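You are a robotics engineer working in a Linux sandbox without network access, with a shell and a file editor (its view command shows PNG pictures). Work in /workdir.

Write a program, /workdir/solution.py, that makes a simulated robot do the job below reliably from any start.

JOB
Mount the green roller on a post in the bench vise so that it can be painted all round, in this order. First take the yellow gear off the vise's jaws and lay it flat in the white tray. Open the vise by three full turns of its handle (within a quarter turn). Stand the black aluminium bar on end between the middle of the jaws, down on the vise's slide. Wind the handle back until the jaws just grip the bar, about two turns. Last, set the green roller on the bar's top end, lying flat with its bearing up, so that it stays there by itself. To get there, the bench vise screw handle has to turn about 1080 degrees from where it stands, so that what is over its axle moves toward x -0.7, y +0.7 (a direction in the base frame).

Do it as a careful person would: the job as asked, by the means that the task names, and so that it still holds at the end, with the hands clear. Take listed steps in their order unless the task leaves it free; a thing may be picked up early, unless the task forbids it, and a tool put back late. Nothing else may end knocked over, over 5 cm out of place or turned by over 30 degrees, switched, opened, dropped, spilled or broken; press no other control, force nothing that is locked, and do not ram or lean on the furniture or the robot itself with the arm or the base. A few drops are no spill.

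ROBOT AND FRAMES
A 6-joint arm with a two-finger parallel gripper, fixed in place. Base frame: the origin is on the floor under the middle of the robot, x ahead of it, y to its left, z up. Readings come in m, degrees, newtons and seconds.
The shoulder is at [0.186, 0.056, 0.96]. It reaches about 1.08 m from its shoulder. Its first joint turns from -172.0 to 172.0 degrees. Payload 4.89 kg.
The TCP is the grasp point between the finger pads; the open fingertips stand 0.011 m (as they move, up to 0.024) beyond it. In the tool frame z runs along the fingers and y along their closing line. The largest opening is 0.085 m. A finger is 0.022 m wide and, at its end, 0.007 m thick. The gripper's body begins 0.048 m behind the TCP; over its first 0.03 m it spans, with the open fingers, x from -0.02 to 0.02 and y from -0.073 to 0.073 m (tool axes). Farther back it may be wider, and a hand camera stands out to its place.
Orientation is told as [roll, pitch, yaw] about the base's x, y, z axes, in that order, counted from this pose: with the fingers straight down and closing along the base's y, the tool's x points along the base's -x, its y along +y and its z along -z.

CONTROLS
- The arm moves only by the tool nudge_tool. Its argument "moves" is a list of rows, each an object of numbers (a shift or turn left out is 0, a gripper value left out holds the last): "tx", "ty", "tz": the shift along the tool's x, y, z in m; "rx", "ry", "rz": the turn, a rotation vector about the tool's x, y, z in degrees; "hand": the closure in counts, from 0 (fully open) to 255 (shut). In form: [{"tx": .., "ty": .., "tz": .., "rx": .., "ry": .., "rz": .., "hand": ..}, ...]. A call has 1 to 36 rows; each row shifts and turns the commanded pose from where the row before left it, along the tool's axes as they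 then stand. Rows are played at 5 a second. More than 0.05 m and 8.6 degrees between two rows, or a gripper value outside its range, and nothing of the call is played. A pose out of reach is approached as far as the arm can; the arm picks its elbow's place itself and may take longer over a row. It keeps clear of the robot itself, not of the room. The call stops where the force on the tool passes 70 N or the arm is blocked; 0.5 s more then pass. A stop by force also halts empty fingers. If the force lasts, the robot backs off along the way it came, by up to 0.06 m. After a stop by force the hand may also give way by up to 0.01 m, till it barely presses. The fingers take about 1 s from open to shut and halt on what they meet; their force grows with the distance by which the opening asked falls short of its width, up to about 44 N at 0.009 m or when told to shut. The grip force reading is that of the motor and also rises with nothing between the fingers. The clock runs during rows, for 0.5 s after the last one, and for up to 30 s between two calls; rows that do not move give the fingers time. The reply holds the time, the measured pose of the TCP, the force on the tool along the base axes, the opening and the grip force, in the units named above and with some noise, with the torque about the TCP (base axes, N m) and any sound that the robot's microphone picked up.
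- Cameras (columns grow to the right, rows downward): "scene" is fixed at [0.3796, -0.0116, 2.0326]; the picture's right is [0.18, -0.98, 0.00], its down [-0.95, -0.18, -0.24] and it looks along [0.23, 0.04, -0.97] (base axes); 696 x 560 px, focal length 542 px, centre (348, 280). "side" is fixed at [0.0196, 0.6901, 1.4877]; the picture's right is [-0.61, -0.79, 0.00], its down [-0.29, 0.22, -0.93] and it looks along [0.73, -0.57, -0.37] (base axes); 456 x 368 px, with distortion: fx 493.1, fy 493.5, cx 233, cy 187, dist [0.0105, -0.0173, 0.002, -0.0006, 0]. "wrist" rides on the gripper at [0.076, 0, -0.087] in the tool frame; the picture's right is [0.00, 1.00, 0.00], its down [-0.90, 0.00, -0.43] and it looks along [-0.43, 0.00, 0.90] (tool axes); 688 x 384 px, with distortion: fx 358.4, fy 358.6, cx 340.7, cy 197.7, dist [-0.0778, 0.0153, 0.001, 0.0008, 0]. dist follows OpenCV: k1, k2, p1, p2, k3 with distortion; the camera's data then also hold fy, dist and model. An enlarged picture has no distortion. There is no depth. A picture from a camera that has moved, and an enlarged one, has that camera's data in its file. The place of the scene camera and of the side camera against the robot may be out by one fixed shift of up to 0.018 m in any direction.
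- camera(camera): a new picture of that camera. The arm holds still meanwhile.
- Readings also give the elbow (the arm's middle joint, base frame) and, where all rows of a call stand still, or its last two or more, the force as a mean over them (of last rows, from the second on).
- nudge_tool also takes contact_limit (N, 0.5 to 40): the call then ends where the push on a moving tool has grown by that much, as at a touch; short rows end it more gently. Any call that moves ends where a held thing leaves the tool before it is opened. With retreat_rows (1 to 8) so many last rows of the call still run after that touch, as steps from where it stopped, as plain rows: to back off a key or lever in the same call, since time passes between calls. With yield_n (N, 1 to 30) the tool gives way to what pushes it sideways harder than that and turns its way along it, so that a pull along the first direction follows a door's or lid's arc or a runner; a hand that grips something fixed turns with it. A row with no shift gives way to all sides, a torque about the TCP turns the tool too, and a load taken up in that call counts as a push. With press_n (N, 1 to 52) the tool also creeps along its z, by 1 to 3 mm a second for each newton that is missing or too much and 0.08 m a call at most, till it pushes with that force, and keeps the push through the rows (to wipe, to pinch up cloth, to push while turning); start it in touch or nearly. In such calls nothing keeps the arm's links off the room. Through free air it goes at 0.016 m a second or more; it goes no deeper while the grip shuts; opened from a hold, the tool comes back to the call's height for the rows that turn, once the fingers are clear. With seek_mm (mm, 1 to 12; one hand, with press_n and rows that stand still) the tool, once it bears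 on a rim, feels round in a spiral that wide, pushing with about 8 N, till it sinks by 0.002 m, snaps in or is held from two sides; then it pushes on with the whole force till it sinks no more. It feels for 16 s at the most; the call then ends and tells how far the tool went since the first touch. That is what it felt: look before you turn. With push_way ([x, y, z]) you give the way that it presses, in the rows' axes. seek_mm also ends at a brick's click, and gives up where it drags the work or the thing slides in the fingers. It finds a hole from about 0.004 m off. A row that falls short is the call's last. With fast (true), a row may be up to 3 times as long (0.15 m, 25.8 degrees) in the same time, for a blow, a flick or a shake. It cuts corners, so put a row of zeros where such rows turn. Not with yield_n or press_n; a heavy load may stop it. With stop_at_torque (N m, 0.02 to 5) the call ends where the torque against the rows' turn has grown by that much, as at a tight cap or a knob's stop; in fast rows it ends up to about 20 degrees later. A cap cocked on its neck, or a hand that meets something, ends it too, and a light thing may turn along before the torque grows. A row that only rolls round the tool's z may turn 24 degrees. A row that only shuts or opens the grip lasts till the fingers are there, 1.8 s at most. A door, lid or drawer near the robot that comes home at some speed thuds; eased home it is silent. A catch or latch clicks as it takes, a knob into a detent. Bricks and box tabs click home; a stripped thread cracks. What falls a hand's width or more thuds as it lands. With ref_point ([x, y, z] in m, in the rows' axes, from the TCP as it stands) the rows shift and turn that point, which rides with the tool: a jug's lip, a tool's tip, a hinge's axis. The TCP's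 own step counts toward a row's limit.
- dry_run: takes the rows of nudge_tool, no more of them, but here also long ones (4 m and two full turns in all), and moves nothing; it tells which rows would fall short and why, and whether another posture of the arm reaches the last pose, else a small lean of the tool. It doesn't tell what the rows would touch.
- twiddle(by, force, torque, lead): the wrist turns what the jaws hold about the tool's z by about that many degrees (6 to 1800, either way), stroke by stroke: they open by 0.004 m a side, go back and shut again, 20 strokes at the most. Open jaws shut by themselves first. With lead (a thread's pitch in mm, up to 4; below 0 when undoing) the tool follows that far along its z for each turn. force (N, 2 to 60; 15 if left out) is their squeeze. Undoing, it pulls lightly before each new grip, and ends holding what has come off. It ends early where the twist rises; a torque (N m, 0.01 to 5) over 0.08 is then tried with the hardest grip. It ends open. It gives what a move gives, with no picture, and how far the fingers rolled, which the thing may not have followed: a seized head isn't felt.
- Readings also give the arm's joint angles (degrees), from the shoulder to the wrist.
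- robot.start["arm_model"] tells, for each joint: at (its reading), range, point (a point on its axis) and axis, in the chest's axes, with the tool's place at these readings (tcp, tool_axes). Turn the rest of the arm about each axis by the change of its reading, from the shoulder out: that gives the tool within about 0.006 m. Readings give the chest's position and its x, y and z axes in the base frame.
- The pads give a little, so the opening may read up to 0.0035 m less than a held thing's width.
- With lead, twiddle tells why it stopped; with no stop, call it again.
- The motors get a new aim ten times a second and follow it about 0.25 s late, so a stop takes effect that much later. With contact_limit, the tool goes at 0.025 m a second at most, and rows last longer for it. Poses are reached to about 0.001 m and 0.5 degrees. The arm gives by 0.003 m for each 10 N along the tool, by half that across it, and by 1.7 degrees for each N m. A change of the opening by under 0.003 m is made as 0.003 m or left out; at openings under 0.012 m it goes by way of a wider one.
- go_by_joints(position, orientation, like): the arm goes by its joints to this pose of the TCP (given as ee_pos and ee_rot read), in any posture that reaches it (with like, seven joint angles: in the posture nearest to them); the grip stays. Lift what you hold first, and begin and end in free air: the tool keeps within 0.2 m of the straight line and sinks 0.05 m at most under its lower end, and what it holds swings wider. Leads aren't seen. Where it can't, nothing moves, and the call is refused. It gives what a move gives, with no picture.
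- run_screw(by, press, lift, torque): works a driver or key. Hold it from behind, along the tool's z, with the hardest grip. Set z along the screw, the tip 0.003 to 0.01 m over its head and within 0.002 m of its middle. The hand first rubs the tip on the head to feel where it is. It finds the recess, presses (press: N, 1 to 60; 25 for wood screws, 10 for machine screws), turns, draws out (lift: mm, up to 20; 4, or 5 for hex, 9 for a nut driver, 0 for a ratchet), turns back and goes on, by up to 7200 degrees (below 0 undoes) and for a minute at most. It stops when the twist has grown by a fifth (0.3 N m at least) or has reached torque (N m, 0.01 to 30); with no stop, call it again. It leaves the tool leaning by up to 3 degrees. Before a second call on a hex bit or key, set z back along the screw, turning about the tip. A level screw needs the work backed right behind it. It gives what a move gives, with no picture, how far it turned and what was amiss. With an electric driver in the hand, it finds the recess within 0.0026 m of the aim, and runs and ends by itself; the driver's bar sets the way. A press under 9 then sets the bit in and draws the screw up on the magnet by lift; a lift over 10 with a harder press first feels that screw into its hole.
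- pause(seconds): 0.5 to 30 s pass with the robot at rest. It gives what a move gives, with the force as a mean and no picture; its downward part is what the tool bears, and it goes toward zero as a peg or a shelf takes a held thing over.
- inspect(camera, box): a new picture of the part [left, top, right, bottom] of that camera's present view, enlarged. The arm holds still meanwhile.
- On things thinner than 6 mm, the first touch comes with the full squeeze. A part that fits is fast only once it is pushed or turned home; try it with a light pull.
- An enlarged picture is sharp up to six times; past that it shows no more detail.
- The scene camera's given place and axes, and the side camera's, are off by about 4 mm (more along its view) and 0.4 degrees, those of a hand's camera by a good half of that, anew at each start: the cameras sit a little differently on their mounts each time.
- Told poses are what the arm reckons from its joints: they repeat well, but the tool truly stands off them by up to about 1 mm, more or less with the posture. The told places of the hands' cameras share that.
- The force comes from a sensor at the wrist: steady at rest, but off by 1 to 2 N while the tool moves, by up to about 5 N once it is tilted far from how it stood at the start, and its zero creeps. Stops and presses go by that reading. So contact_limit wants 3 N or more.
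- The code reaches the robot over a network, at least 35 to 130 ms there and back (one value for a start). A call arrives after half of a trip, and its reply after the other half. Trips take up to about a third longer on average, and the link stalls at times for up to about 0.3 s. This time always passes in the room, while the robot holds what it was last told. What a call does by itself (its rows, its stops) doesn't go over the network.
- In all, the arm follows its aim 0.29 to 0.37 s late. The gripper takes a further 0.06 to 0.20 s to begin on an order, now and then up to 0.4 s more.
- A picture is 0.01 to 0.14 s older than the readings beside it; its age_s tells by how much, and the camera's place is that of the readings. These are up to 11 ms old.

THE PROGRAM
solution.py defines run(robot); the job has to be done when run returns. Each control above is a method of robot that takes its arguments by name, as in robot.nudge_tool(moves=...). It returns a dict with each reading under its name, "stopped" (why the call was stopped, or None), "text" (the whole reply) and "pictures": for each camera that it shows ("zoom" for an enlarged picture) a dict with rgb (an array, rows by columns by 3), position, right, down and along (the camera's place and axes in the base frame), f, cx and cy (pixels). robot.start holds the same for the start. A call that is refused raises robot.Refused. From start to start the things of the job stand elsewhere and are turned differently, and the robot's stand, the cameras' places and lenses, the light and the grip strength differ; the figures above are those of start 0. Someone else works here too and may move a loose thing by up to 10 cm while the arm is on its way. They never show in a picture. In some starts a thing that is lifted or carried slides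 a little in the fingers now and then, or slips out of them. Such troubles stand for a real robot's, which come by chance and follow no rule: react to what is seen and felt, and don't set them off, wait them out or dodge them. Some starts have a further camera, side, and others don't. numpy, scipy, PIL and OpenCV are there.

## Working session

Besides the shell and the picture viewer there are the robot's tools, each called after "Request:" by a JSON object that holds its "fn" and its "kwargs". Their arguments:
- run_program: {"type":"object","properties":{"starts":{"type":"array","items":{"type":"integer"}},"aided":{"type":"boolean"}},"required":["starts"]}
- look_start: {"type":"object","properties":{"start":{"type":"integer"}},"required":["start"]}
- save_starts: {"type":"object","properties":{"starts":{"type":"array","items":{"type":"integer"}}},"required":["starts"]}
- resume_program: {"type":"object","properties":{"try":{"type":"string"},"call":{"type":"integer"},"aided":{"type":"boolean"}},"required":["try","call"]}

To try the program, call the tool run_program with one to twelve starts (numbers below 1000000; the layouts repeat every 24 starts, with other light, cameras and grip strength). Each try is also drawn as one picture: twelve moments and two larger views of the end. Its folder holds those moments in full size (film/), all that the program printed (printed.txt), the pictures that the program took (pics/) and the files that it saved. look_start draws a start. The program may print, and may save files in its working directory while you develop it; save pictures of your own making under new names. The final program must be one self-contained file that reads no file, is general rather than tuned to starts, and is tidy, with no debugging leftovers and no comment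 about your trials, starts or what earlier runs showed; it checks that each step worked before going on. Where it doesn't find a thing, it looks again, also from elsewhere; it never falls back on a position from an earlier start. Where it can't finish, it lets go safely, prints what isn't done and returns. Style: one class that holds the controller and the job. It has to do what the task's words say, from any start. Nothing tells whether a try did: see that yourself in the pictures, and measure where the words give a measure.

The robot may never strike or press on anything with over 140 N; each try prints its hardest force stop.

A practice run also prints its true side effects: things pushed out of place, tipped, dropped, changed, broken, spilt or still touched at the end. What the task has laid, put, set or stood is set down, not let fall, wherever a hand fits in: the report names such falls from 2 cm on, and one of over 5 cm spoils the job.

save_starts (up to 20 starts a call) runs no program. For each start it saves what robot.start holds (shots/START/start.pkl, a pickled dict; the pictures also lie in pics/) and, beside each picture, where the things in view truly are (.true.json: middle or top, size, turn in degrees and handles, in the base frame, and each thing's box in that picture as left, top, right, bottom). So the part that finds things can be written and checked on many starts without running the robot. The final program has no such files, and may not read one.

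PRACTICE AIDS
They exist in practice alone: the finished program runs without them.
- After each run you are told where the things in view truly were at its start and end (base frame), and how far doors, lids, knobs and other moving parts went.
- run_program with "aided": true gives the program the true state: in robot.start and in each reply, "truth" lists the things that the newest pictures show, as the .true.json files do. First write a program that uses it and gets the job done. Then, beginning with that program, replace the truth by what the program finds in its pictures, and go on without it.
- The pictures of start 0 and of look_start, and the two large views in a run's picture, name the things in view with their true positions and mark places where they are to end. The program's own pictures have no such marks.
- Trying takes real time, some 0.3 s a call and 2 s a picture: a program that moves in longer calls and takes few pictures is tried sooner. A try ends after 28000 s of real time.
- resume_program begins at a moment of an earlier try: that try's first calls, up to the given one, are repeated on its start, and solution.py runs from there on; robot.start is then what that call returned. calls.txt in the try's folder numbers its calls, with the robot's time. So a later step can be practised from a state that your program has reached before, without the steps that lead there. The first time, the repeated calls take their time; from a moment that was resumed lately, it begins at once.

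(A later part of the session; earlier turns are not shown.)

```bash
cd /workdir && cat src/c_motion.py src/d_plan.py
```

```text
    # -------------------------------------------------------------------- motion

    @property
    def opening(self):
        return float(np.clip(self.reading["finger_gap"], 0, self.FULL_OPENING))

    def play(self, poses, **options):
        """Lead the tool through the poses; gives the reason if it was stopped."""
        for first in range(0, len(poses), 36):
            part = np.concatenate([[self.tool], poses[first:first + 36]])
            steps = np.hstack(self.difference(part[:-1], part[1:]))
            rows = [dict(zip(("tx", "ty", "tz", "rx", "ry", "rz"), map(float, step))) for step in steps]
            self.reading = self.robot.nudge_tool(moves=rows, **options)
            if self.reading["stopped"]:
                return self.reading["stopped"]
            move, spin = self.difference(self.tool, part[-1])
            if np.linalg.norm(move) > 0.006 or np.linalg.norm(spin) > 2.5:
                return "the arm fell short"
        return None

    def move(self, *corners, step=0.02, **options):
        return self.play(self.line([self.tool, *corners], step), **options)

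    def set_hand(self, opening):
        counts = int(round(255 * (1 - np.clip(opening / self.FULL_OPENING, 0, 1))))
        self.reading = self.robot.nudge_tool(moves=[{"hand": counts}, {"hand": counts}])

    def force(self):
        """The force on the resting tool."""
        self.reading = self.robot.pause(seconds=0.5)
        return self.vise[:3, :3].T @ self.reading["contact_force"]

    def joint_path(self, corners, step, turn_step):
        """Joint angles along straight lines in joint space, with short steps of the tool."""
        path = []
        for a, b in zip(corners, corners[1:]):
            poses = self.links(np.linspace(a, b, 21))[-1]
            move, spin = (np.linalg.norm(part, axis=1).max() for part in self.difference(poses[:-1], poses[1:]))
            count = int(20 * max(move / step, spin / turn_step)) + 1
            path.extend(np.linspace(a, b, count + 1)[1:])

    def route(self, goal):
        """Corners in joint space that lead through free air to the goal, found by growing ways from both ends."""
        ends = np.array([self.joints, goal])
        tips = self.links(ends)[-1][:, :3, 3]
        spare = self.clearance(ends, self.opening, self.held) - 0.003
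        least_swing = min(2.0, self.off_mast(ends).min() - 1)
        margin = 0.03

        def free(a, b):
            path = self.joint_path([a, b], 0.015, 6.0)
            away = np.linalg.norm(self.links(path)[-1][:, None, :3, 3] - tips, axis=-1)
            needed = np.minimum(margin, (spare + 0.15 * away).min(1))
            return (self.off_mast(path).min() > least_swing
                    and (self.clearance(path, self.opening, self.held) > needed).all())

        def shorten(corners):
            reach = next(k for k in range(len(corners) - 1, 0, -1) if k == 1 or free(corners[0], corners[k]))
            return [corners[0]] + (shorten(corners[reach:]) if reach < len(corners) - 1 else [corners[-1]])

        if free(*ends):
            return list(ends)
        trees = [[ends[0]]], [[ends[1]]]
        for attempt in range(2000):
            margin = np.interp(attempt, (200, 800), (0.03, 0.01))
            own, other = trees[attempt % 2], trees[1 - attempt % 2]
            via = own[self.random.integers(len(own))][-1]
            via = via + self.random.uniform(0, 0.6) * (other[0][0] - via) - (0, self.random.uniform(0, 20), 0, 0, 0, 0)
            via = via + self.random.normal(0, self.random.uniform(0, min(40, attempt)), 6) * (0.5, 0.5, 1, 1, 1, 1)
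            via = np.clip(via, self.JOINT_LOW, self.JOINT_HIGH)
            ways = [min(tree, key=lambda way: np.abs(way[-1] - via).sum()) for tree in trees]
            joined = [free(way[-1], via) for way in ways]
            if all(joined):
                return shorten(ways[0] + [via] + ways[1][::-1])
            for tree, way in itertools.compress(zip(trees, ways), joined):
                tree.append(way + [via])
        raise RuntimeError("found no free way for the arm")

    def travel(self, pose):
        """Go to the pose through free air."""
        goal, reached = self.solve_joints(pose)
        if not reached:
            raise RuntimeError("a pose is out of reach")
        for _ in range(3):
            stopped = self.play(self.links(self.joint_path(self.route(goal), 0.04, 7.5))[-1])
            if not stopped:
                return
        raise RuntimeError(f"the arm did not get through ({stopped})")

    # ------------------------------------------------------------ grips and ways

    def grip_opening(self, name, spare):
        return min(self.WIDTH[name] + 2 * spare, self.FULL_OPENING)

    def pinch(self, name, point, heading, tilt, roll=0.0):
        """Tool poses whose pads close round `point` with their lowest corner level with it."""
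        tip, lean = self.fingertip(self.WIDTH[name]), np.radians(tilt)
        drop = tip * np.cos(lean) + 0.011 * np.abs(np.sin(lean))
        ahead = (tip - 0.005) * np.sin(lean) - 0.006 * np.clip(np.divide(tilt, 45), -1, 1) * np.cos(lean)
        return (self.shift(*np.moveaxis(point, -1, 0)) @ self.turn(2, heading) @ self.turn(0, roll)
                @ self.shift(-ahead, 0, drop) @ self.attitude(0, tilt))

    def viewpoint(self, pose, point, distance=0.23):
        """Tool poses, turned like `pose`, from which the hand's camera looks at the point."""
        view = pose.copy()
        view[..., :3, 3] = point - pose[..., :3, :3] @ (self.CAMERA_AT + distance * self.CAMERA_AIM)
        return view

    def carry_path(self, start, end, held, spin):
        """A low way for a load between two tool poses, on which it turns by `spin` about the vertical.

        The load goes along a straight line as seen from above, and no higher than it must.
        """
        name, grip = held
        first, last = (start @ grip)[:3, 3], (end @ grip)[:3, 3]
        tip_over = self.difference(start, self.turn(2, -spin) @ end)[1]
        count = int(max(np.linalg.norm(last - first) / 0.02, (abs(spin) + np.linalg.norm(tip_over)) / 6)) + 3
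        share = np.linspace(0, 1, count)[:, None]
        poses = np.tile(np.eye(4), (count, 1, 1))
        poses[:, :3, :3] = start[:3, :3] @ Rotation.from_rotvec(share * tip_over, degrees=True).as_matrix()
        poses = self.turn(2, share[:, 0] * spin) @ poses
        poses[:, :3, 3] = first + share * (last - first) - (poses @ grip)[:, :3, 3]
        beads = np.vstack([self.hand_beads(self.WIDTH[name]), self.place(grip, self.thing_beads(name))])
        height = poses[:, 2, 3] + self.rise_needed(self.place(poses, beads), (name,)) + 0.012
        steps = np.abs(np.arange(count) - np.arange(count)[:, None])
        poses[:, 2, 3] = (height - 0.018 * np.maximum(steps - 1, 0)).max(1)
        return poses

    def way(self, start, end, held):
        """The carry path that turns the short way round if it can, else the long way, or None."""
        spin = self.wrap(self.yaw(end, 1) - self.yaw(start, 1))
        lift = self.shift(z=0.004)
        for spin in (spin, spin - np.copysign(360, spin))[:1 + (abs(spin) > 60)]:
            path = self.carry_path(start, end, held, spin)
            uprights = self.line([path[0], lift @ start], 0.008), self.line([path[-1], lift @ end], 0.008)
            if (self.room_along(path, self.WIDTH[held[0]], held) > 0.004
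                    and min(self.room_along(part, self.WIDTH[held[0]], held) for part in uprights) > 0.0003):
                return path
        return None

    def rate(self, poses, name, spare):
        """The cost of standing at tool poses with the fingers round a thing: infinite if they cannot."""
        opening = self.grip_opening(name, spare)
        room = self.room_at(poses, opening, skip=(name, "bench"))
        fits = room > 0.001
        for lift, needed in ((0.0, 0.0), (0.015, 0.001), (0.035, 0.001)):
            fits[fits] = self.room_at(self.shift(z=lift) @ poses[fits], opening, skip=(name,)) > needed
        cost = 4 * np.exp(-room.clip(0) / 0.004) + self.strain(self.solve_joints(poses)[0])
        return np.where(fits, cost, np.inf)

    def rate_grasps(self, poses, name):
        """The cost of grasps, with that of the look at the thing that goes before."""
        cost = self.rate(poses, name, 0.003)
        fits = np.isfinite(cost)
        views = self.viewpoint(poses[fits], self.things[name][:3, 3])
        fits[fits] = self.room_at(views, self.FULL_OPENING) > 0.010
        steepness = -(poses[:, 2, :3] @ self.CAMERA_AIM)
        return np.where(fits, cost + 3 * (1 - steepness), np.inf)

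    def choose(self, name, costs, grasps, releases):
        """The cheapest grasp and release that have a way between them, or None."""
        wrist_travel = np.abs(self.solve_joints(grasps)[0] - self.solve_joints(releases)[0])[:, 3:].sum(1)
        for index in np.argsort(costs + wrist_travel / 120)[:min(150, np.isfinite(costs).sum())]:
            grasp, release = grasps[index], releases[index]
            if self.way(grasp, release, (name, np.linalg.inv(grasp) @ self.things[name])) is not None:
                return grasp, release
        return None

    def plan_disc(self, name, spots, spot_costs):
        """How to take the gear or the roller so that it can be laid flat at one of the spots."""
        lift = np.array([0, 0, self.GEAR_DISC + 0.001 if name == "gear" else 0.002])
        headings = np.arange(0, 360, 7.5)
        options = []
        for tilt in (-46, -41, -35, -28, -20, -10, 0, 10, 20, 28, 35, 41, 46, 51, 56, 61):
            grasps = self.pinch(name, self.things[name][:3, 3] + lift, headings, tilt)
            releases = self.pinch(name, spots[:, None] + lift, headings, tilt).reshape(-1, 4, 4)
            take = self.rate_grasps(grasps, name)
            leave = self.rate(releases, name, 0.004) + np.repeat(spot_costs, len(headings))
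            i, j = np.array(list(itertools.product(np.argsort(take)[:24:3], np.argsort(leave)[:6]))).T
            options.append((take[i] + leave[j] + abs(tilt) / 60, grasps[i], releases[j]))
        return self.choose(name, *map(np.concatenate, zip(*options)))

    def tray_spots(self):
        """Places for the gear on the tray's floor, and the cost of each for lying near a wall."""
        free = self.TRAY_HALF - self.GEAR_RADIUS - 0.012
        shares = np.array(list(itertools.product((-1, -0.5, 0, 0.5, 1), repeat=2)))
        spots = np.c_[shares * free, np.full(len(shares), self.TRAY_FLOOR)]
        return self.apply(self.things["tray"], spots), 1.5 * (shares ** 2).sum(1)

    def bar_grasps(self, offsets, tilts, heights, rolls=(0,)):
        """Grasps of the lying bar, the bar's pose for each with x toward its far end, and their costs."""
        bar = self.things["bar"]
        end, facing, offset, tilt, height, roll = np.array(list(itertools.product(
            (0, 180), (0, 180), offsets, tilts, heights, rolls))).T
        lying = self.shift(*bar[:3, 3]) @ self.turn(2, self.yaw(bar) + end)
        points = (lying @ self.shift(-offset, 0, height - self.BAR_WIDTH / 2))[:, :3, 3]
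        poses = self.pinch("bar", points, self.yaw(lying) + facing, tilt, roll)
        return poses, lying, self.rate_grasps(poses, "bar") + 200 * height + np.abs(roll) / 8

    def standing_bar(self, heading):
        """The bar's pose on the slide, its x axis down and its z axis toward `heading`."""
        middle = self.shift(self.jaw_gap / 2, 0, self.SLIDE_Z + self.BAR_LENGTH / 2)
        return middle @ self.turn(2, heading) @ self.turn(1, 90)

    def plan_bar(self):
        """How to take the lying bar by one end so that it can be stood between the jaws."""
        grasps, lying, take = self.bar_grasps((0.032, 0.042), np.arange(-50, 61, 10), (0.002, 0.006))
        options = []
        for heading, across in ((90, 0), (270, 0), (0, 2), (180, 2)):
            releases = self.standing_bar(heading) @ np.linalg.inv(lying) @ grasps
            options.append((take + self.rate(releases, "bar", 0.006) + across, grasps, releases))
        return self.choose("bar", *map(np.concatenate, zip(*options)))

    def plan_bar_shift(self):
        """How to draw the bar out to an open part of the bench, from where it can be stood up."""
        bar = self.things["bar"]
        grasps, _, take = self.bar_grasps((0.0, 0.025, 0.048), (-30, -15, 0, 15, 30, 45), (0.003, 0.008, 0.012),
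                                          (-20, -13, -7, 0, 7, 13, 20))
        goals = [self.shift(x, y, bar[2, 3]) @ self.turn(2, self.yaw(bar) + spin)
                 for x in (-0.30, -0.34, -0.38) for y in (0.0, -0.015) for spin in (0, -25, 25, -50, 50, -75, 75)]
        effort = [np.linalg.norm(move) / 0.1 + abs(spin[2]) / 40
                  for move, spin in (self.difference(bar, goal) for goal in goals)]
        for index in np.argsort(effort):
            goal = goals[index]
            if self.distance(self.place(goal, self.thing_beads("bar")), ("bar", "bench")) < 0.015:
                continue
            self.things["bar"] = goal
            useful = self.plan_bar() is not None
            self.things["bar"] = bar
            releases = goal @ np.linalg.inv(bar) @ grasps
            for best in np.argsort(take)[:min(40, np.isfinite(take).sum()) * useful]:
                track = self.shift(z=0.004) @ self.line([grasps[best], releases[best]], 0.008)
                if (self.room_along(track, self.WIDTH["bar"], ("bar", np.linalg.inv(grasps[best]) @ bar)) > 0.0005
                        and np.isfinite(self.rate(releases[best:best + 1], "bar", 0.004)[0])):
                    return grasps[best], releases[best]
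        return None

    def crank_poses(self, style, angles, back=0.0):
        """Tool poses that put the shut fingertips just through the plane in which the handle turns.

        The style is (heading, sway, tilt, roll); the sway keeps the wrist on a narrower round than the fingers.
        """
        heading, sway, tilt, roll = style
        across, down = np.sin(np.radians(angles)), np.cos(np.radians(angles))
        attitude = self.attitude(180 + heading - sway * across, tilt) @ self.turn(2, roll)
        crossing = self.shift(self.gap_at(angles) + self.HANDLE_X + back, self.CRANK_RADIUS * across,
                              self.AXLE_Z - self.CRANK_RADIUS * down)
        return crossing @ attitude @ self.shift(z=0.013 / np.abs(attitude[..., 0, 2]) - self.fingertip(0))

    def plan_crank(self):
        """The style, near to square on and far from the arm's limits, in which the fingers go round the axle."""
        styles = np.array(list(itertools.product(range(-48, 49, 8), (0, 10, 20), range(52, 109, 8), (0, 90, -90, 180))))
        angles, backs = np.r_[0:361:15, 720:1081:15], np.repeat((0.0, 0.04), 25)
        rings = self.crank_poses(styles.T[..., None], angles, backs)
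        joints, reached = self.solve_joints(rings)
        cost = (np.hypot(styles[:, 0], styles[:, 2] - 76) / 20 + styles[:, 1] / 20 + np.abs(styles[:, 3]) / 300
                + self.strain(joints).max(1))
        for index in np.argsort(np.where(reached.all(1), cost, np.inf))[:reached.all(1).sum()]:
            if self.room_along(rings[index], 0.0, skip=("handle",)) > 0.008:
                return styles[index]
        raise RuntimeError("the hand cannot go round the handle's axle")
```

```bash
cd /workdir && cat src/e_see.py
```

```text
    # -------------------------------------------------------------------- seeing

    def look(self, camera="wrist"):
        """A new picture, with maps of how much each pixel looks like each thing; the robot itself is blanked."""
        view = dict(self.robot.camera(camera=camera)["pictures"][camera], camera=camera, pose=np.eye(4))
        view["pose"][:3] = np.transpose([view[key] for key in ("right", "down", "along", "position")])
        red, green, blue = cv2.split(cv2.GaussianBlur(np.float32(view["rgb"]) / 255, (0, 0), 0.7))
        total = red + green + blue + 0.1
        light = total / np.percentile(total, 85)
        yellow = np.clip(12 * (green - blue - np.abs(red - green)) / total - 0.6, 0, 1)
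        size = int(0.006 * view["f"] / max(view["position"][2] - self.BENCH_Z, 0.12)) * 2 + 3
        thin_lines = cv2.morphologyEx(light, cv2.MORPH_TOPHAT, np.ones((size, size)))
        view["maps"] = {"gear": 2 * yellow,
                        "roller": np.clip(20 * (green - np.maximum(red, blue)) / total - 0.6, 0, 2) * (1 - yellow),
                        "bar": -1.5 * np.log(light),
                        "vise": np.where(yellow < 0.3, 2.5 * np.log(blue + 0.05), np.nan),
                        "tray": np.where(light > 0.4, 15 * thin_lines, np.nan)}
        beads = [self.place(self.tool, self.hand_beads(self.opening))]
        beads = np.vstack(beads + self.arm_beads(self.links(self.joints)) * (camera != "wrist"))
        depths = self.apply(np.linalg.inv(self.eye(view)), beads[:, :3])[:, 2]
        hidden = np.zeros(light.shape, np.uint8)
        for pixel, radius, depth in zip(self.project(view, beads[:, :3]), beads[:, 3], depths):
            if depth > radius + 0.02:
                cv2.circle(hidden, tuple(map(int, pixel)), int(view["f"] * (radius + 0.001) / depth) + 1, 1, -1)
        for likeness in view["maps"].values():
            likeness[hidden > 0] = np.nan
        return view

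    def eye(self, view):
        return np.linalg.inv(self.vise) @ view["pose"] @ self.mounts[view["camera"]]

    def project(self, view, points):
        """The pixels at which points appear; far outside the picture for points behind the camera."""
        local = self.apply(np.linalg.inv(self.eye(view)), points)
        x, y = np.moveaxis(local[..., :2] / np.maximum(local[..., 2:], 1e-4), -1, 0).clip(-3, 3)
        k1, k2, p1, p2, k3 = view.get("dist", np.zeros(5))
        r = np.minimum(x * x + y * y, 2)
        gain = 1 + r * (k1 + r * (k2 + r * k3))
        x, y = x * gain + 2 * p1 * x * y + p2 * (r + 2 * x * x), y * gain + p1 * (r + 2 * y * y) + 2 * p2 * x * y
        return np.stack([view["cx"] + view["f"] * x, view["cy"] + view.get("fy", view["f"]) * y], -1) - 0.5

    def sample(self, view, name, points):
        """How much each point looks like the named thing; not a number where it is not seen."""
        column, row = np.moveaxis(self.project(view, points), -1, 0)
        return map_coordinates(view["maps"][name], [row, column], order=1, cval=np.nan)

    def in_sight(self, view, points):
        """Whether none of the fixtures stands between each point and the camera."""
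        rays = self.eye(view)[:3, 3] - points
        rays /= np.linalg.norm(rays, axis=1)[:, None]
        track = points[:, None] + np.geomspace(0.005, 0.2, 14)[:, None] * rays[:, None]
        return self.distance(np.pad(track, ((0, 0), (0, 0), (0, 1))), self.things) > 0

    @staticmethod
    def edges(segments, spacing=0.002):
        """An outline: rows of (point, normal) along segments given as (end, end, normal)."""
        rows = []
        for a, b, normal in segments:
            count = int(np.linalg.norm(np.subtract(b, a)) / spacing) + 1
            points = a + np.outer(np.arange(0.5, count) / count, np.subtract(b, a))
            rows.append(np.c_[points, np.tile(normal / np.linalg.norm(normal), (count, 1))])
        return np.vstack(rows)

    def rectangle(self, middle, half, corner, spacing=0.002):
        """The outline of a level rectangle without its corners."""
        (x, y), (inner_x, inner_y) = half, np.subtract(half, corner)
        outline = self.edges([((s * x, -inner_y, 0), (s * x, inner_y, 0), (s, 0, 0)) for s in (-1, 1)]
                             + [((-inner_x, s * y, 0), (inner_x, s * y, 0), (0, s, 0)) for s in (-1, 1)], spacing)
        return outline + (*middle, 0, 0, 0)

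    def vise_outline(self):
        """The edges of the bright anvil and of the bench top."""
        bench = [((-0.55, -0.0506, self.BENCH_Z), (-0.13, -0.0506, self.BENCH_Z), (0, -1, 0)),
                 ((0.049, 0.06, self.BENCH_Z), (0.049, 0.28, self.BENCH_Z), (1, 0, 0))]
        return np.vstack([self.rectangle((-0.1094, 0, 0.9826), (0.0263, 0.0253), 0.004, 0.0015), self.edges(bench, 0.005)])

    def plate_outline(self):
        """The edges of the fixed jaw plate's bright top."""
        return self.rectangle((-self.PLATE / 2, 0, self.JAW_Z - 0.0005), (self.PLATE / 2, 0.045), 0.0025)

    def outline(self, name, view, pose):
        """The silhouette of a thing in its own frame; of the tray, the rim, with normals that point inward."""
        if name == "tray":
            return self.rectangle((0, 0, self.TRAY_HEIGHT), self.TRAY_HALF - 0.0014, 0.012) * (1, 1, 1, -1, -1, 1)
        if name == "bar":
            corners = np.array(list(itertools.product((-0.5, 0.5), repeat=3)))
            corners *= self.BAR_LENGTH, self.BAR_WIDTH, self.BAR_WIDTH
        else:
            radius, top = {"gear": (self.GEAR_RADIUS - 0.002, self.GEAR_DISC),
                           "roller": (self.ROLLER_RADIUS, self.ROLLER_HEIGHT)}[name]
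            corners = self.apply(self.turn(2, np.arange(0, 360, 10)), [(radius, 0, 0), (radius, 0, top)]).reshape(-1, 3)
        pixels = np.float32(self.project(view, self.apply(pose, corners)))
        hull = corners[cv2.convexHull(pixels, returnPoints=False)[:, 0]]
        eye = (np.linalg.inv(pose) @ self.eye(view))[:3, 3]
        ends = np.roll(hull, -1, 0)
        normals = np.cross(ends - hull, eye - hull)
        normals *= np.sign(((hull - corners.mean(0)) * normals).sum(1))[:, None]
        return self.edges(zip(hull, ends, normals))

    def contrast(self, view, name, outline, poses, width):
        """For each pose and outline point, how much more the inside looks like the thing than the outside."""
        depth = np.linalg.norm(self.apply(poses.reshape(-1, 4, 4)[0], outline[:1, :3]) - self.eye(view)[:3, 3])
        step = max(width, depth / view["f"]) * outline[:, 3:]
        inner, outer = (self.sample(view, name, self.apply(poses, outline[:, :3] + side * step))
                        for side in ((0, 2) if name == "tray" else (-1, 1)))
        return np.tanh(inner - outer)

    def fit(self, views, name, pose, steps, outline=None):
        """Climb from the pose to where the outline fits best; gives that pose and how well it fits, up to 1.

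        The steps are the first ones along x, y, z and about x, y, z of the thing; it gets five times as far.
        """
        grid = np.array(list(itertools.product(*(step * np.arange(-2, 3) if step else [0] for step in steps))))
        width = max(steps[:3])
        while width > 0.00015:
            outlines = [self.outline(name, view, pose) if outline is None else outline for view in views]
            poses = pose @ self.motion(grid[:, :3], grid[:, 3:])
            scores = sum(np.nansum(self.contrast(view, name, edges, poses, 1.5 * width), -1)
                         for view, edges in zip(views, outlines))
            pose = poses[np.argmax(scores - 1e-3 * np.abs(grid).sum(1))]
            grid, width = 0.6 * grid, 0.6 * width
        found = np.concatenate([self.contrast(view, name, edges, pose, 0.003) for view, edges in zip(views, outlines)])
        return pose, float(np.nansum(found) / max(np.isfinite(found).sum(), 0.6 * len(found)))

    def spot_vise(self, view):
        """The pose of the vise, from the yellow gear on its jaws and the edges round it, and how well it fits."""
        _, _, sizes, middles = cv2.connectedComponentsWithStats(np.uint8(view["maps"]["gear"] > 1))
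        eye, outline = self.eye(view), self.vise_outline()
        dx, dy, spin = np.array(list(itertools.product(*[np.arange(-0.015, 0.016, 0.005)] * 2, range(0, 360, 3)))).T
        fits = [(np.eye(4), 0.0)]
        for blob in 1 + np.argsort(-sizes[1:, cv2.CC_STAT_AREA])[:3]:
            ray = eye[:3, :3] @ np.append((middles[blob] - (view["cx"], view["cy"])) / view["f"], 1)
            x, y, _ = eye[:3, 3] + ray * (self.JAW_Z + self.GEAR_DISC - eye[2, 3]) / ray[2]
            poses = self.shift(x + dx, y + dy) @ self.turn(2, spin)
            best = poses[np.nansum(self.contrast(view, "vise", outline, poses, 0.006), -1).argmax()]
            fits.append(self.fit([view], "vise", best, (0.003, 0.003, 0, 0, 0, 1.0), outline))
        return max(fits, key=lambda fit: fit[1])

    def calibrate(self, views):
        """Settle the vise's pose, and how the hand's camera sits on its mount, from differently turned views."""
        outline, first = np.vstack([self.vise_outline(), self.plate_outline()]), self.vise
        marks = outline[::8, :3]
        spread = np.array([0.02, 0.02, 2.0, 0.002, 0.002, 0.002, 0.3, 0.3, 0.3])

        def adopt(shares):
            x = shares * spread
            self.vise = first @ self.shift(x[0], x[1]) @ self.turn(2, x[2])
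            self.mounts["wrist"] = self.motion(x[3:6], x[6:])

        def misfit(shares):
            adopt(shares)
            apart = [(self.project(view, marks) - pixels)[shown].ravel() for view, (pixels, shown) in zip(views, seen)]
            return np.concatenate([*apart, 2 * shares])

        for step in (0.0025, 0.001, 0.0005):
            fits = [self.fit([view], "vise", np.eye(4), (step, step, step / 2, 0, 0, 200 * step),
                             outline[self.in_sight(view, outline[:, :3])]) for view in views]
            seen = [(self.project(view, self.apply(pose, marks)), np.isfinite(self.sample(view, "vise", marks)))
                    for view, (pose, _) in zip(views, fits)]
            adopt(least_squares(misfit, np.zeros(9)).x)
        return min(quality for _, quality in fits)

    def measure_gap(self, view):
        """The gap between the jaws, from the bright tops of their plates as seen from above."""
        places = np.arange(-0.004, 0.05, 0.0001)
        scores = np.nansum(self.contrast(view, "vise", self.plate_outline(), self.shift(places), 0.001), 1)
        fixed, moving = (places[part][scores[part].argmax()] for part in (places < 0.004, places > 0.012))
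        return moving - fixed - self.PLATE

    def resting_places(self, name):
        """Points on the bench, and on the flat tops of the vise, at which a thing may lie."""
        tops = [(self.BENCH_Z + self.BAR_WIDTH / 2 * (name == "bar"), (-0.95, 0.049), (-0.05, 0.23))]
        if name in ("gear", "roller"):
            tops += [(self.SLIDE_Z, (self.jaw_gap - 0.2175, -0.15), (-0.017, 0.017)),
                     (0.983, (-0.136, -0.10), (-0.025, 0.025)),
                     (self.JAW_Z, (-0.025, self.jaw_gap + 0.025), (-0.045, 0.045))]
        return np.vstack([list(itertools.product(np.arange(*xs, 0.004), np.arange(*ys, 0.004), [z]))
                          for z, xs, ys in tops])

    def search(self, name, view):
        """The pose of a thing that lies anywhere in the picture, and how well it fits."""
        points = self.resting_places(name)
        if name == "tray":
            outline, width, spins = self.outline(name, view, None)[::6], 0.004, np.arange(0, 180, 5)
            body = np.array([(0, 0, 0.03, 0.045)])
            points = points[np.isfinite(self.sample(view, name, points))]
        elif name == "bar":
            outline, width, spins = self.rectangle((0, 0, 0), (0.062, 0.013), 0.005, 0.008), 0.010, np.arange(0, 180, 8)
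            body = self.beads([((-0.05, 0, 0), (0.05, 0, 0), 0.009)])
            points = points[self.sample(view, name, points) > 0.5]
        else:
            ring = self.turn(2, np.arange(0, 360, 20))[:, :3, 0]
            outline, width, spins = np.c_[0.026 * ring + (0, 0, 0.006), ring], 0.009, [0]
            body = np.array([(0, 0, 0.023, 0.02)])
            points = points[self.sample(view, name, points[:, None] + 0.016 * ring[::3] + (0, 0, 0.008)).mean(1) > 1]
        skip = ("bench", name) if name == "bar" else ("bench", *self.things)

        def freedom(poses):
            return np.interp(self.distance(self.place(poses, body), skip), (-0.005, 0.0, 0.012), (0, 0.6, 1))

        points = points[self.distance(self.place(self.shift(*points.T), body[len(body) // 2][None]), skip) > -0.003]
        points = points[self.in_sight(view, points + (0, 0, 0.02))]
        if len(points) == 0:
            return None, 0.0
        poses = (self.shift(*points.T)[:, None] @ self.turn(2, spins)).reshape(-1, 4, 4)
        scores = np.nansum(self.contrast(view, name, outline, poses, width), 1)
        best = np.argsort(-scores)[:3000]
        poses = poses[best[np.argsort(-scores[best] * freedom(poses[best]))]]
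        fits = []
        while len(poses) and len(fits) < 3:
            fits.append(self.refine(name, [view], poses[0]))
            poses = poses[np.linalg.norm(poses[:, :3, 3] - poses[0, :3, 3], axis=1) > 0.02]
        pose, quality = max(fits, key=lambda fit: fit[1] * freedom(fit[0]))
        return pose, quality * (freedom(pose) > 0)

    def refine(self, name, views, pose):
        return self.fit(views, name, pose, (0.002, 0.002, 0, 0, 0, 2.0 * (name in ("bar", "tray"))))
```

```bash
cd /workdir && cat dev/job_aided.py dev/see.py dev/t_wrist.py dev/t_scene.py dev/show.py
```

```text
    def log(self, *a):
        r = self.reading
        print(f"[{r['time']:.1f}]", *a, '| F', (self.vise[:3,:3].T @ r['contact_force']).round(1), 'gap', r['finger_gap'], r['finger_force'], r['stopped'])

    def truth(self, camera='scene'):
        d = {t['name']: t for t in self.robot.camera(camera=camera)['truth']}
        self.T = getattr(self, 'T', {}); self.T.update(d)
        return d

    def tell(self, tag, names=('printed gear','profile offcut','printed roller','flake tray','bench vise screw handle'), pics=False):
        if pics: d = self.truth('wrist'); d.update(self.truth('scene'))
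        else: d = {t['name']: t for t in self.reading.get('truth', [])}
        I = np.linalg.inv(self.vise); out = []
        for n in names:
            if n in d:
                t = d[n]; p = np.array([t.get('centre', t.get('top'))])
                s = f"{n.split()[-1]} {self.apply(I, p)[0].round(4)} yaw {self.wrap(t.get('yaw',0)-self.yaw(self.vise)):.0f} tilt {t.get('tilt')} {t.get('now','')}"
                if self.held and self.held[0] in n.replace('offcut','bar'):
                    s += f" INHAND {self.apply(np.linalg.inv(self.tool_in_base), p)[0].round(4)} {t.get('foot_top_z')}"
                out.append(s)
        print('   TRUTH', tag, ' | '.join(out))

    def measure(self, name):
        self.tell('measure '+name, pics=True); d = self.T; I = np.linalg.inv(self.vise)
        P = lambda p, z, y: I @ self.shift(p[0], p[1], z) @ self.turn(2, y)
        for n, k in (('gear','printed gear'),('roller','printed roller')):
            self.things[n] = P(d[k]['centre'], d[k]['foot_top_z'][0], 0)
        b = d['profile offcut']
        if b['centre'][2] < 0.92: self.things['bar'] = P(b['centre'], b['centre'][2], b['yaw'])
        self.things['tray'] = P(d['flake tray'].get('top') or d['flake tray']['centre'], .885, d['flake tray']['yaw']+90)

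    def survey(self):
        self.T = {t['name']: t for t in self.robot.start['truth']}
        self.truth('scene')
        h = self.T['bench vise screw handle']; yaw = np.degrees(np.arctan2(h['axis'][1], h['axis'][0]))
        self.vise = self.shift(*h['pivot'][:2]) @ self.turn(2, yaw) @ self.shift(-0.0823)
        self.measure('all')
        heading, tilt = np.array(list(itertools.product(range(0, 360, 15), (0, 12, 24, 36)))).T
        views = self.viewpoint(self.attitude(heading, tilt), np.array([-0.03, 0, 1.01]), 0.27)
        cost = np.where(self.room_at(views, self.FULL_OPENING) > 0.04, tilt, np.inf)
        rolls = self.solve_joints(views)[0][:, 5]
        for roll in np.array([100, 0, -100]) * (1 if self.joints[5] > 0 else -1):
            k = np.argmin(cost + abs(rolls - roll)); self.travel(views[k]); print('survey', heading[k], tilt[k], rolls[k])
            self.robot.camera(camera='wrist')
        self.robot.camera(camera='scene')

    def look_at_vise(self, tag):
        heading, tilt = np.array(list(itertools.product((90, 270, 60, 120, 240, 300), (-20, 0, 12, 24, 36, 50, 65, 80)))).T
        views = self.viewpoint(self.attitude(heading, tilt), np.array([0.01, 0, 1.05]), 0.25)
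        cost = np.where(self.room_at(views, self.FULL_OPENING) > 0.03, np.abs(self.solve_joints(views)[0] - self.joints).sum(1), np.inf)
        self.set_hand(self.FULL_OPENING); self.travel(views[cost.argmin()]); self.tell(tag, pics=True)

    def widest(self, pose, name):
        for spare in (0.012, 0.008, 0.005):
            opening = self.grip_opening(name, spare)
            if self.room_along(self.shift(z=np.array([0.002, 0.015, 0.035])) @ pose, opening, skip=(name,)) > 0.002:
                return opening
        return self.grip_opening(name, 0.003)

    def take(self, name, plan):
        for _ in range(6):
            grasp, release = plan()
            believed = self.things[name]
            self.set_hand(self.FULL_OPENING)
            self.travel(self.viewpoint(grasp, believed[:3, 3])); self.log('at view')
            self.measure(name)
            move, spin = self.difference(believed, self.things[name])
            if np.linalg.norm(move) > 0.004 or np.linalg.norm(spin) > 4:
                print('MOVED', name, move, spin); continue
            grasp = self.things[name] @ np.linalg.inv(believed) @ grasp
            self.set_hand(self.widest(grasp, name))
            self.move(self.shift(z=0.035) @ grasp); self.log('above'); self.tell('above')
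            stopped = self.move(grasp, step=0.005, contact_limit=8); self.log('down', self.difference(grasp, self.tool))
            if not stopped:
                self.set_hand(0); self.log('shut', self.difference(grasp, self.tool))
                if abs(self.opening - self.WIDTH[name]) < 0.005:
                    self.held = (name, np.linalg.inv(grasp) @ self.things[name])
                    self.tell('gripped', pics=name=='bar')
                    return grasp, release
                self.set_hand(self.widest(grasp, name))
            self.move(self.shift(z=0.04) @ grasp)
        raise RuntimeError('no grip')

    def transfer(self, name, plan, slide=False):
        for _ in range(4):
            grasp, release = self.take(name, plan)
            if slide:
                path = self.shift(z=0.004) @ self.line([grasp, release], 0.008)
            else:
                path = self.way(grasp, release, self.held)
            stopped = self.move(path[0], step=0.012); self.log('lifted'); self.tell('lifted', pics=True)
            if not stopped:
                stopped = self.play(path[1:]); self.log('carried'); self.tell('carried', pics=True)
            if not stopped:
                if self.tool[2,3] > release[2,3] + 0.008:
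                    stopped = self.move(self.shift(z=0.006) @ release, step=0.005, contact_limit=5); self.log('near', self.difference(release, self.tool))
                if not stopped:
                    stopped = self.move(self.shift(z=-0.006) @ release, step=0.0008, contact_limit=3.5); self.log('touch', self.tool[:3,3]-release[:3,3])
                self.tell('touch')
            if self.opening < self.WIDTH[name] - 0.006:
                print('LOST', self.reading['text']); self.held = None; self.robot.pause(seconds=2); self.tell('lost', pics=True)
                self.move(self.shift(z=0.03) @ self.tool); self.measure(name); continue
            self.things[name] = self.tool @ self.held[1]; self.held = None
            self.set_hand(self.widest(self.tool, name)); self.log('opened'); self.tell('opened')
            self.move(self.shift(z=0.04) @ self.tool, step=0.01); self.log('left'); self.tell('left', pics=True)
            return

    def wind(self, attitude, angles, **options):
        return self.play(self.crank_poses(attitude, angles), **options)

    def run(self):
        np.set_printoptions(precision=4, suppress=True, linewidth=200)
        self.survey()
        self.transfer('gear', lambda: self.plan_disc('gear', *self.tray_spots()))
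        A = self.plan_crank(); print('crank', A)
        self.set_hand(0)
        self.travel(self.crank_poses(A, -25, 0.04)); self.log('crank ready'); self.tell('ready')
        self.move(self.crank_poses(A, -25), step=0.005, contact_limit=8); self.log('crank in')
        print('WIND', self.wind(A, np.linspace(-25, 1068, 108)[1:])); self.log('opened vise'); self.handle_angle = 1080
        self.move(self.crank_poses(A, 1062), self.crank_poses(A, 1062, 0.04)); self.tell('vise open', pics=True)
        if self.plan_bar() is None:
            self.transfer('bar', self.plan_bar_shift, True); self.measure('bar')
        self.transfer('bar', self.plan_bar)
        self.look_at_vise('standing')
        self.set_hand(0)
        self.travel(self.crank_poses(A, 1105, 0.04)); self.log('crank ready'); self.tell('ready')
        self.move(self.crank_poses(A, 1105), step=0.005, contact_limit=8); self.log('crank in')
        print('WIND', self.wind(A, np.linspace(1105, 420, 70)[1:])); self.log('wound')
        self.wind(A, np.linspace(420, 280, 70)[1:], contact_limit=5); self.log('tight'); self.tell('tight')
        p = self.tool[:3, 3]; q = self.crank_poses(A, np.arange(270, 430))[:, :3, 3]; a = 270 + np.linalg.norm(q - p, axis=1).argmin(); print('ANGLE', a)
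        self.handle_angle = a - 12
        self.move(self.crank_poses(A, a+12), self.crank_poses(A, a+12, 0.04)); self.tell('vise shut', pics=True)
        self.things['bar'] = self.standing_bar(90)
        self.transfer('roller', lambda: self.plan_disc('roller', np.array([[0.01, 0, 1.085]]), np.zeros(1)))
        self.move(self.shift(z=0.04) @ self.tool)
        self.look_at_vise('end')


def run(robot):
    import io, contextlib, traceback
    with open('log.txt', 'w') as f, contextlib.redirect_stdout(f):
        try: ViseJob(robot).run()
        except Exception: traceback.print_exc(file=f)
    print(''.join(l[:150].rstrip() + '\n' for l in open('log.txt') if l.startswith(('MOVED', 'LOST', 'Trace', 'Runtime', 'Type', 'WIND', 'ANGLE'))))
    
import pickle,json,sys,time,glob,os
src=''.join(open(f'/workdir/src/{n}.py').read() for n in ('a_head','b_geom','c_motion','d_plan','e_see'))
exec(src)
from PIL import Image
np.set_printoptions(precision=4,suppress=True,linewidth=200)
class Rb:
    def camera(s,camera): return {'pictures':{camera:s.pic}}
def truth(i):
    d={x['name']:x for x in json.load(open(f'/workdir/shots/{i%24}/pics/000_scene.true.json'))['things']}
    h=d['bench vise screw handle']; yaw=np.degrees(np.arctan2(h['axis'][1],h['axis'][0])); j=ViseJob
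    V=j.shift(*h['pivot'][:2])@j.turn(2,yaw)@j.shift(-0.0823); I=np.linalg.inv(V); P=lambda p,z,y:I@j.shift(p[0],p[1],z)@j.turn(2,y)
    return V,{'gear':P(d['printed gear']['centre'],1.042,0),'roller':P(d['printed roller']['centre'],.885,0),'bar':P(d['profile offcut']['centre'],.895,d['profile offcut']['yaw']),'tray':P(d['flake tray']['top'],.885,d['flake tray']['yaw']+90)}
def job(i):
    r=Rb(); r.start=pickle.load(open(f'/workdir/shots/{i}/start.pkl','rb')); r.pic=r.start['pictures']['scene']; return ViseJob(r)
def wrist(j,path,gap=.085):
    c=json.load(open(path.replace('.png','.json'))); c['rgb']=np.array(Image.open(path).convert('RGB')); j.robot.pic=c
    r,dn,al,p=(np.array(c[k]) for k in ('right','down','along','position'))
    z=-0.431*dn+0.902*al; z/=np.linalg.norm(z); R=np.c_[np.cross(r,z),r,z]
    j.reading=dict(j.reading,ee_pos=p-R@j.CAMERA_AT,ee_rot=Rotation.from_matrix(R@np.diag([-1,1,-1])).as_euler('xyz',degrees=True),finger_gap=gap)
    return j.look()
def err(j,a,b,period=360): return np.r_[1000*(a[:3,3]-b[:3,3]),j.wrap(j.yaw(a)-j.yaw(b),period)].round(1)
def draw(j,view,rows,scale=1):
    im=np.array(view['rgb']).copy(); im[np.isnan(view['maps']['vise'])]//=2
    for p in j.project(view,rows): cv2.circle(im,(int(p[0]*8),int(p[1]*8)),6,(255,0,0),-1,cv2.LINE_AA,3)
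    return cv2.resize(im,None,fx=scale,fy=scale,interpolation=cv2.INTER_AREA)
SHOTS=sorted(int(os.path.basename(d)) for d in glob.glob('/workdir/shots/*'))
import sys; sys.path.insert(0,'/workdir/dev')
from see import *
ims=[]
for run in sorted(glob.glob('runs/011_start*')+glob.glob('runs/008_start[08]')):
    i=int(run.split('start')[1]); j=job(i); T,th=truth(i); V,q=j.spot_vise(j.look('scene')); j.vise=V
    fs=sorted(glob.glob(run+'/pics/*_wrist.png')); vs=[wrist(j,f) for f in fs[2:5]]
    j.vise=V@j.spot_vise(vs[0])[0]; j.calibrate(vs); D=np.linalg.inv(j.vise)@T; th={n:D@p for n,p in th.items()}; j.things=dict(th); out=[f'{i} V{err(j,j.vise,T)}']; done=set()
    for f in fs[5:]:
        v=wrist(j,f); E=j.eye(v)
        for n in th:
            l=(np.linalg.inv(E)@th[n])[:3,3]
            if n not in done and (np.hypot(*l[:2])<.004 and abs(l[2]-.23)<.006 or n=='tray' and np.linalg.norm(j.tool[:2,3]-th[n][:2,3])<.05):
                if n=='tray': v=wrist(j,f,.018)
                done.add(n); t=time.time(); P,q=j.search(n,v); e=err(j,P,th[n],180); e[3]*=n in('bar','tray'); out.append(f'{n}{e[[0,1,3]]} {q:.2f} {time.time()-t:.1f}s')
                if n=='bar' and i in (8,12,1) or n=='tray' and i in (8,20,4): ims.append(draw(j,v,j.apply(P,j.outline(n,v,P)[:,:3]),.75))
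    print(*out)
Image.fromarray(np.vstack([np.hstack(ims[k:k+3]) for k in (0,3)])).save('v/a.png')
import sys; sys.path.insert(0,'/workdir/dev')
from see import *
R={n:[] for n in ('vise','gear','roller','bar','tray')}
for i in SHOTS:
    j=job(i); v=j.look('scene'); V,q=j.spot_vise(v); T,th=truth(i); j.vise=V; R['vise'].append(np.r_[err(j,V,T),q,0])
    for n in ('tray','gear','roller','bar'):
        t=time.time(); P,q=j.search(n,v); e=err(j,P,th[n],180) if P is not None else np.full(4,999.)
        j.things[n]=P
        if n in('gear','roller'): e[3]=0
        R[n].append(np.r_[e,q,time.time()-t])
        if abs(e[:3]).max()>16 or abs(e[3])>4: print(i,n,e,round(q,2))
for n in R: a=np.array(R[n]); print(n,np.median(a,0).round(2),a.min(0).round(2),a.max(0).round(2))
import sys,re
# compact view of printed.txt: keep only the named thing in TRUTH lines
keep=sys.argv[2].split(',') if len(sys.argv)>2 else []
for l in open(sys.argv[1]+'/log.txt'):
    l=l.rstrip()
    if 'TRUTH' in l:
        if not keep: continue
        tag=re.match(r'\s*TRUTH ([a-z ]+?) (gear|offcut|roller|tray|handle) \[',l)
        parts=[p for p in l[tag.start(2):].split(' | ') if p.split()[0] in keep] if tag else []
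        print('     T',tag.group(1) if tag else '',' | '.join(parts))
    else: print(l[:200].replace('the force on the tool changed by as much as was asked; the commanded pose now lies on the','FORCE'))
```

View /workdir/start0/pics/000_scene.png

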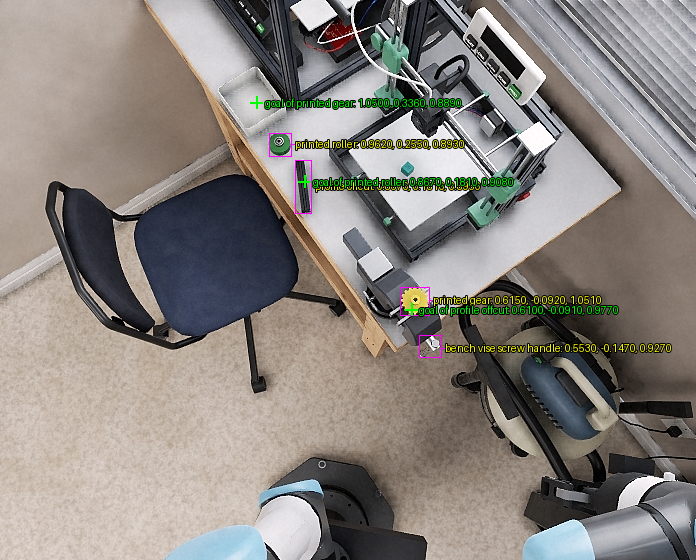

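```bash
cd /workdir && ls runs runs/011_start5 runs/011_start5/pics | head -120; cat runs/011_start5/calls.txt | cut -c1-110 | head -90
```

```text
runs:
003_start9
004_start7
006_start2
007_start2
008_start0
008_start1
008_start16
008_start22
008_start4
008_start8
009_start1
010_start17
011_start1
011_start12
011_start17
011_start20
011_start4
011_start5
012_start12
012_start4
012_start5

runs/011_start5:
calls.txt
film
film.png
log.txt
pics
printed.txt
solution.py

runs/011_start5/pics:
000_scene.json
000_scene.png
000_side.json
000_side.png
000_wrist.json
000_wrist.png
001_scene.json
001_scene.png
002_wrist.json
002_wrist.png
003_scene.json
003_scene.png
005_wrist.json
005_wrist.png
008_wrist.json
008_wrist.png
010_wrist.json
010_wrist.png
011_scene.json
011_scene.png
014_wrist.json
014_wrist.png
015_scene.json
015_scene.png
022_wrist.json
022_wrist.png
023_scene.json
023_scene.png
026_wrist.json
026_wrist.png
027_scene.json
027_scene.png
033_wrist.json
033_wrist.png
034_scene.json
034_scene.png
048_wrist.json
048_wrist.png
049_scene.json
049_scene.png
054_wrist.json
054_wrist.png
055_scene.json
055_scene.png
061_wrist.json
061_wrist.png
062_scene.json
062_scene.png
064_wrist.json
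064_wrist.png
065_scene.json
065_scene.png
069_wrist.json
069_wrist.png
070_scene.json
070_scene.png
076_wrist.json
076_wrist.png
077_scene.json
077_scene.png
080_wrist.json
080_wrist.png
081_scene.json
081_scene.png
092_wrist.json
092_wrist.png
093_scene.json
093_scene.png
097_wrist.json
097_wrist.png
098_scene.json
098_scene.png
108_wrist.json
108_wrist.png
109_scene.json
109_scene.png
112_wrist.json
112_wrist.png
113_scene.json
113_scene.png
119_wrist.json
119_wrist.png
120_scene.json
120_scene.png
122_wrist.json
122_wrist.png
123_scene.json
1 0.1 s camera
2 0.2 s camera
3 0.2 s camera
4 2.3 s nudge_tool
5 2.4 s camera
6 6.1 s nudge_tool
7 6.1 s camera
8 9.4 s nudge_tool
9 9.5 s camera
10 9.6 s camera
11 11.7 s nudge_tool
12 14.4 s nudge_tool
13 14.4 s camera
14 14.5 s camera
15 16.2 s nudge_tool
16 17.9 s nudge_tool
17 20.2 s nudge_tool
18 21.9 s nudge_tool
19 22.8 s nudge_tool
20 22.9 s camera
21 23.0 s camera
22 30.3 s nudge_tool
23 30.3 s camera
24 30.4 s camera
25 32.1 s nudge_tool
26 33.9 s nudge_tool
27 35.3 s nudge_tool
28 37.0 s nudge_tool
29 37.1 s camera
30 37.2 s camera
31 39.4 s nudge_tool
32 48.4 s nudge_tool
33 51.9 s nudge_tool
34 54.4 s nudge_tool
35 62.3 s nudge_tool
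36 70.2 s nudge_tool
37 77.9 s nudge_tool
38 79.4 s nudge_tool
39 79.4 s camera
40 79.5 s camera
41 82.0 s nudge_tool
42 90.6 s nudge_tool
43 94.5 s nudge_tool
44 94.5 s camera
45 94.6 s camera
46 96.3 s nudge_tool
47 97.6 s nudge_tool
48 99.9 s nudge_tool
49 101.8 s nudge_tool
50 101.8 s camera
51 101.9 s camera
52 103.6 s nudge_tool
53 103.7 s camera
54 103.8 s camera
55 111.7 s nudge_tool
56 115.2 s nudge_tool
57 115.2 s camera
58 115.3 s camera
59 119.6 s nudge_tool
60 122.0 s nudge_tool
61 123.5 s nudge_tool
62 125.2 s nudge_tool
63 125.2 s camera
64 125.3 s camera
65 127.0 s nudge_tool
66 128.9 s nudge_tool
67 128.9 s camera
68 129.0 s camera
69 131.3 s nudge_tool
70 136.7 s nudge_tool
71 139.0 s nudge_tool
72 146.9 s nudge_tool
73 154.2 s nudge_tool
74 160.8 s nudge_tool
75 162.3 s nudge_tool
76 162.4 s camera
77 162.4 s camera
78 165.4 s nudge_tool
79 173.4 s nudge_tool
80 173.4 s camera
81 173.5 s camera
82 175.0 s nudge_tool
83 176.5 s nudge_tool
84 178.8 s nudge_tool
85 180.9 s nudge_tool
86 183.0 s nudge_tool
87 184.3 s nudge_tool
88 186.2 s nudge_tool
89 191.5 s nudge_tool
90 191.6 s camera
```

```bash
cd /workdir && cat > dev/sheet.py <<'E'
import sys,glob,cv2,numpy as np
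from PIL import Image
def sheet(fs,out,cols=4,scale=.5):
    ims=[]
    for f in fs:
        im=cv2.resize(np.array(Image.open(f).convert('RGB')),None,fx=scale,fy=scale,interpolation=cv2.INTER_AREA)
        cv2.putText(im,f.split('/')[-1][:3],(3,14),0,.5,(255,0,0),1); ims.append(im)
    while len(ims)%cols: ims.append(0*ims[0])
    Image.fromarray(np.vstack([np.hstack(ims[k:k+cols]) for k in range(0,len(ims),cols)])).save(out)
if __name__=='__main__':
    fs=sorted(glob.glob(sys.argv[1]+'/pics/*_wrist.png'))[int(sys.argv[2]):int(sys.argv[3])]
    sheet(fs,'v/a.png',int(sys.argv[4]) if len(sys.argv)>4 else 4,float(sys.argv[5]) if len(sys.argv)>5 else .5)
E
python3 dev/sheet.py runs/011_start5 2 22
```

```text
(no output)
```

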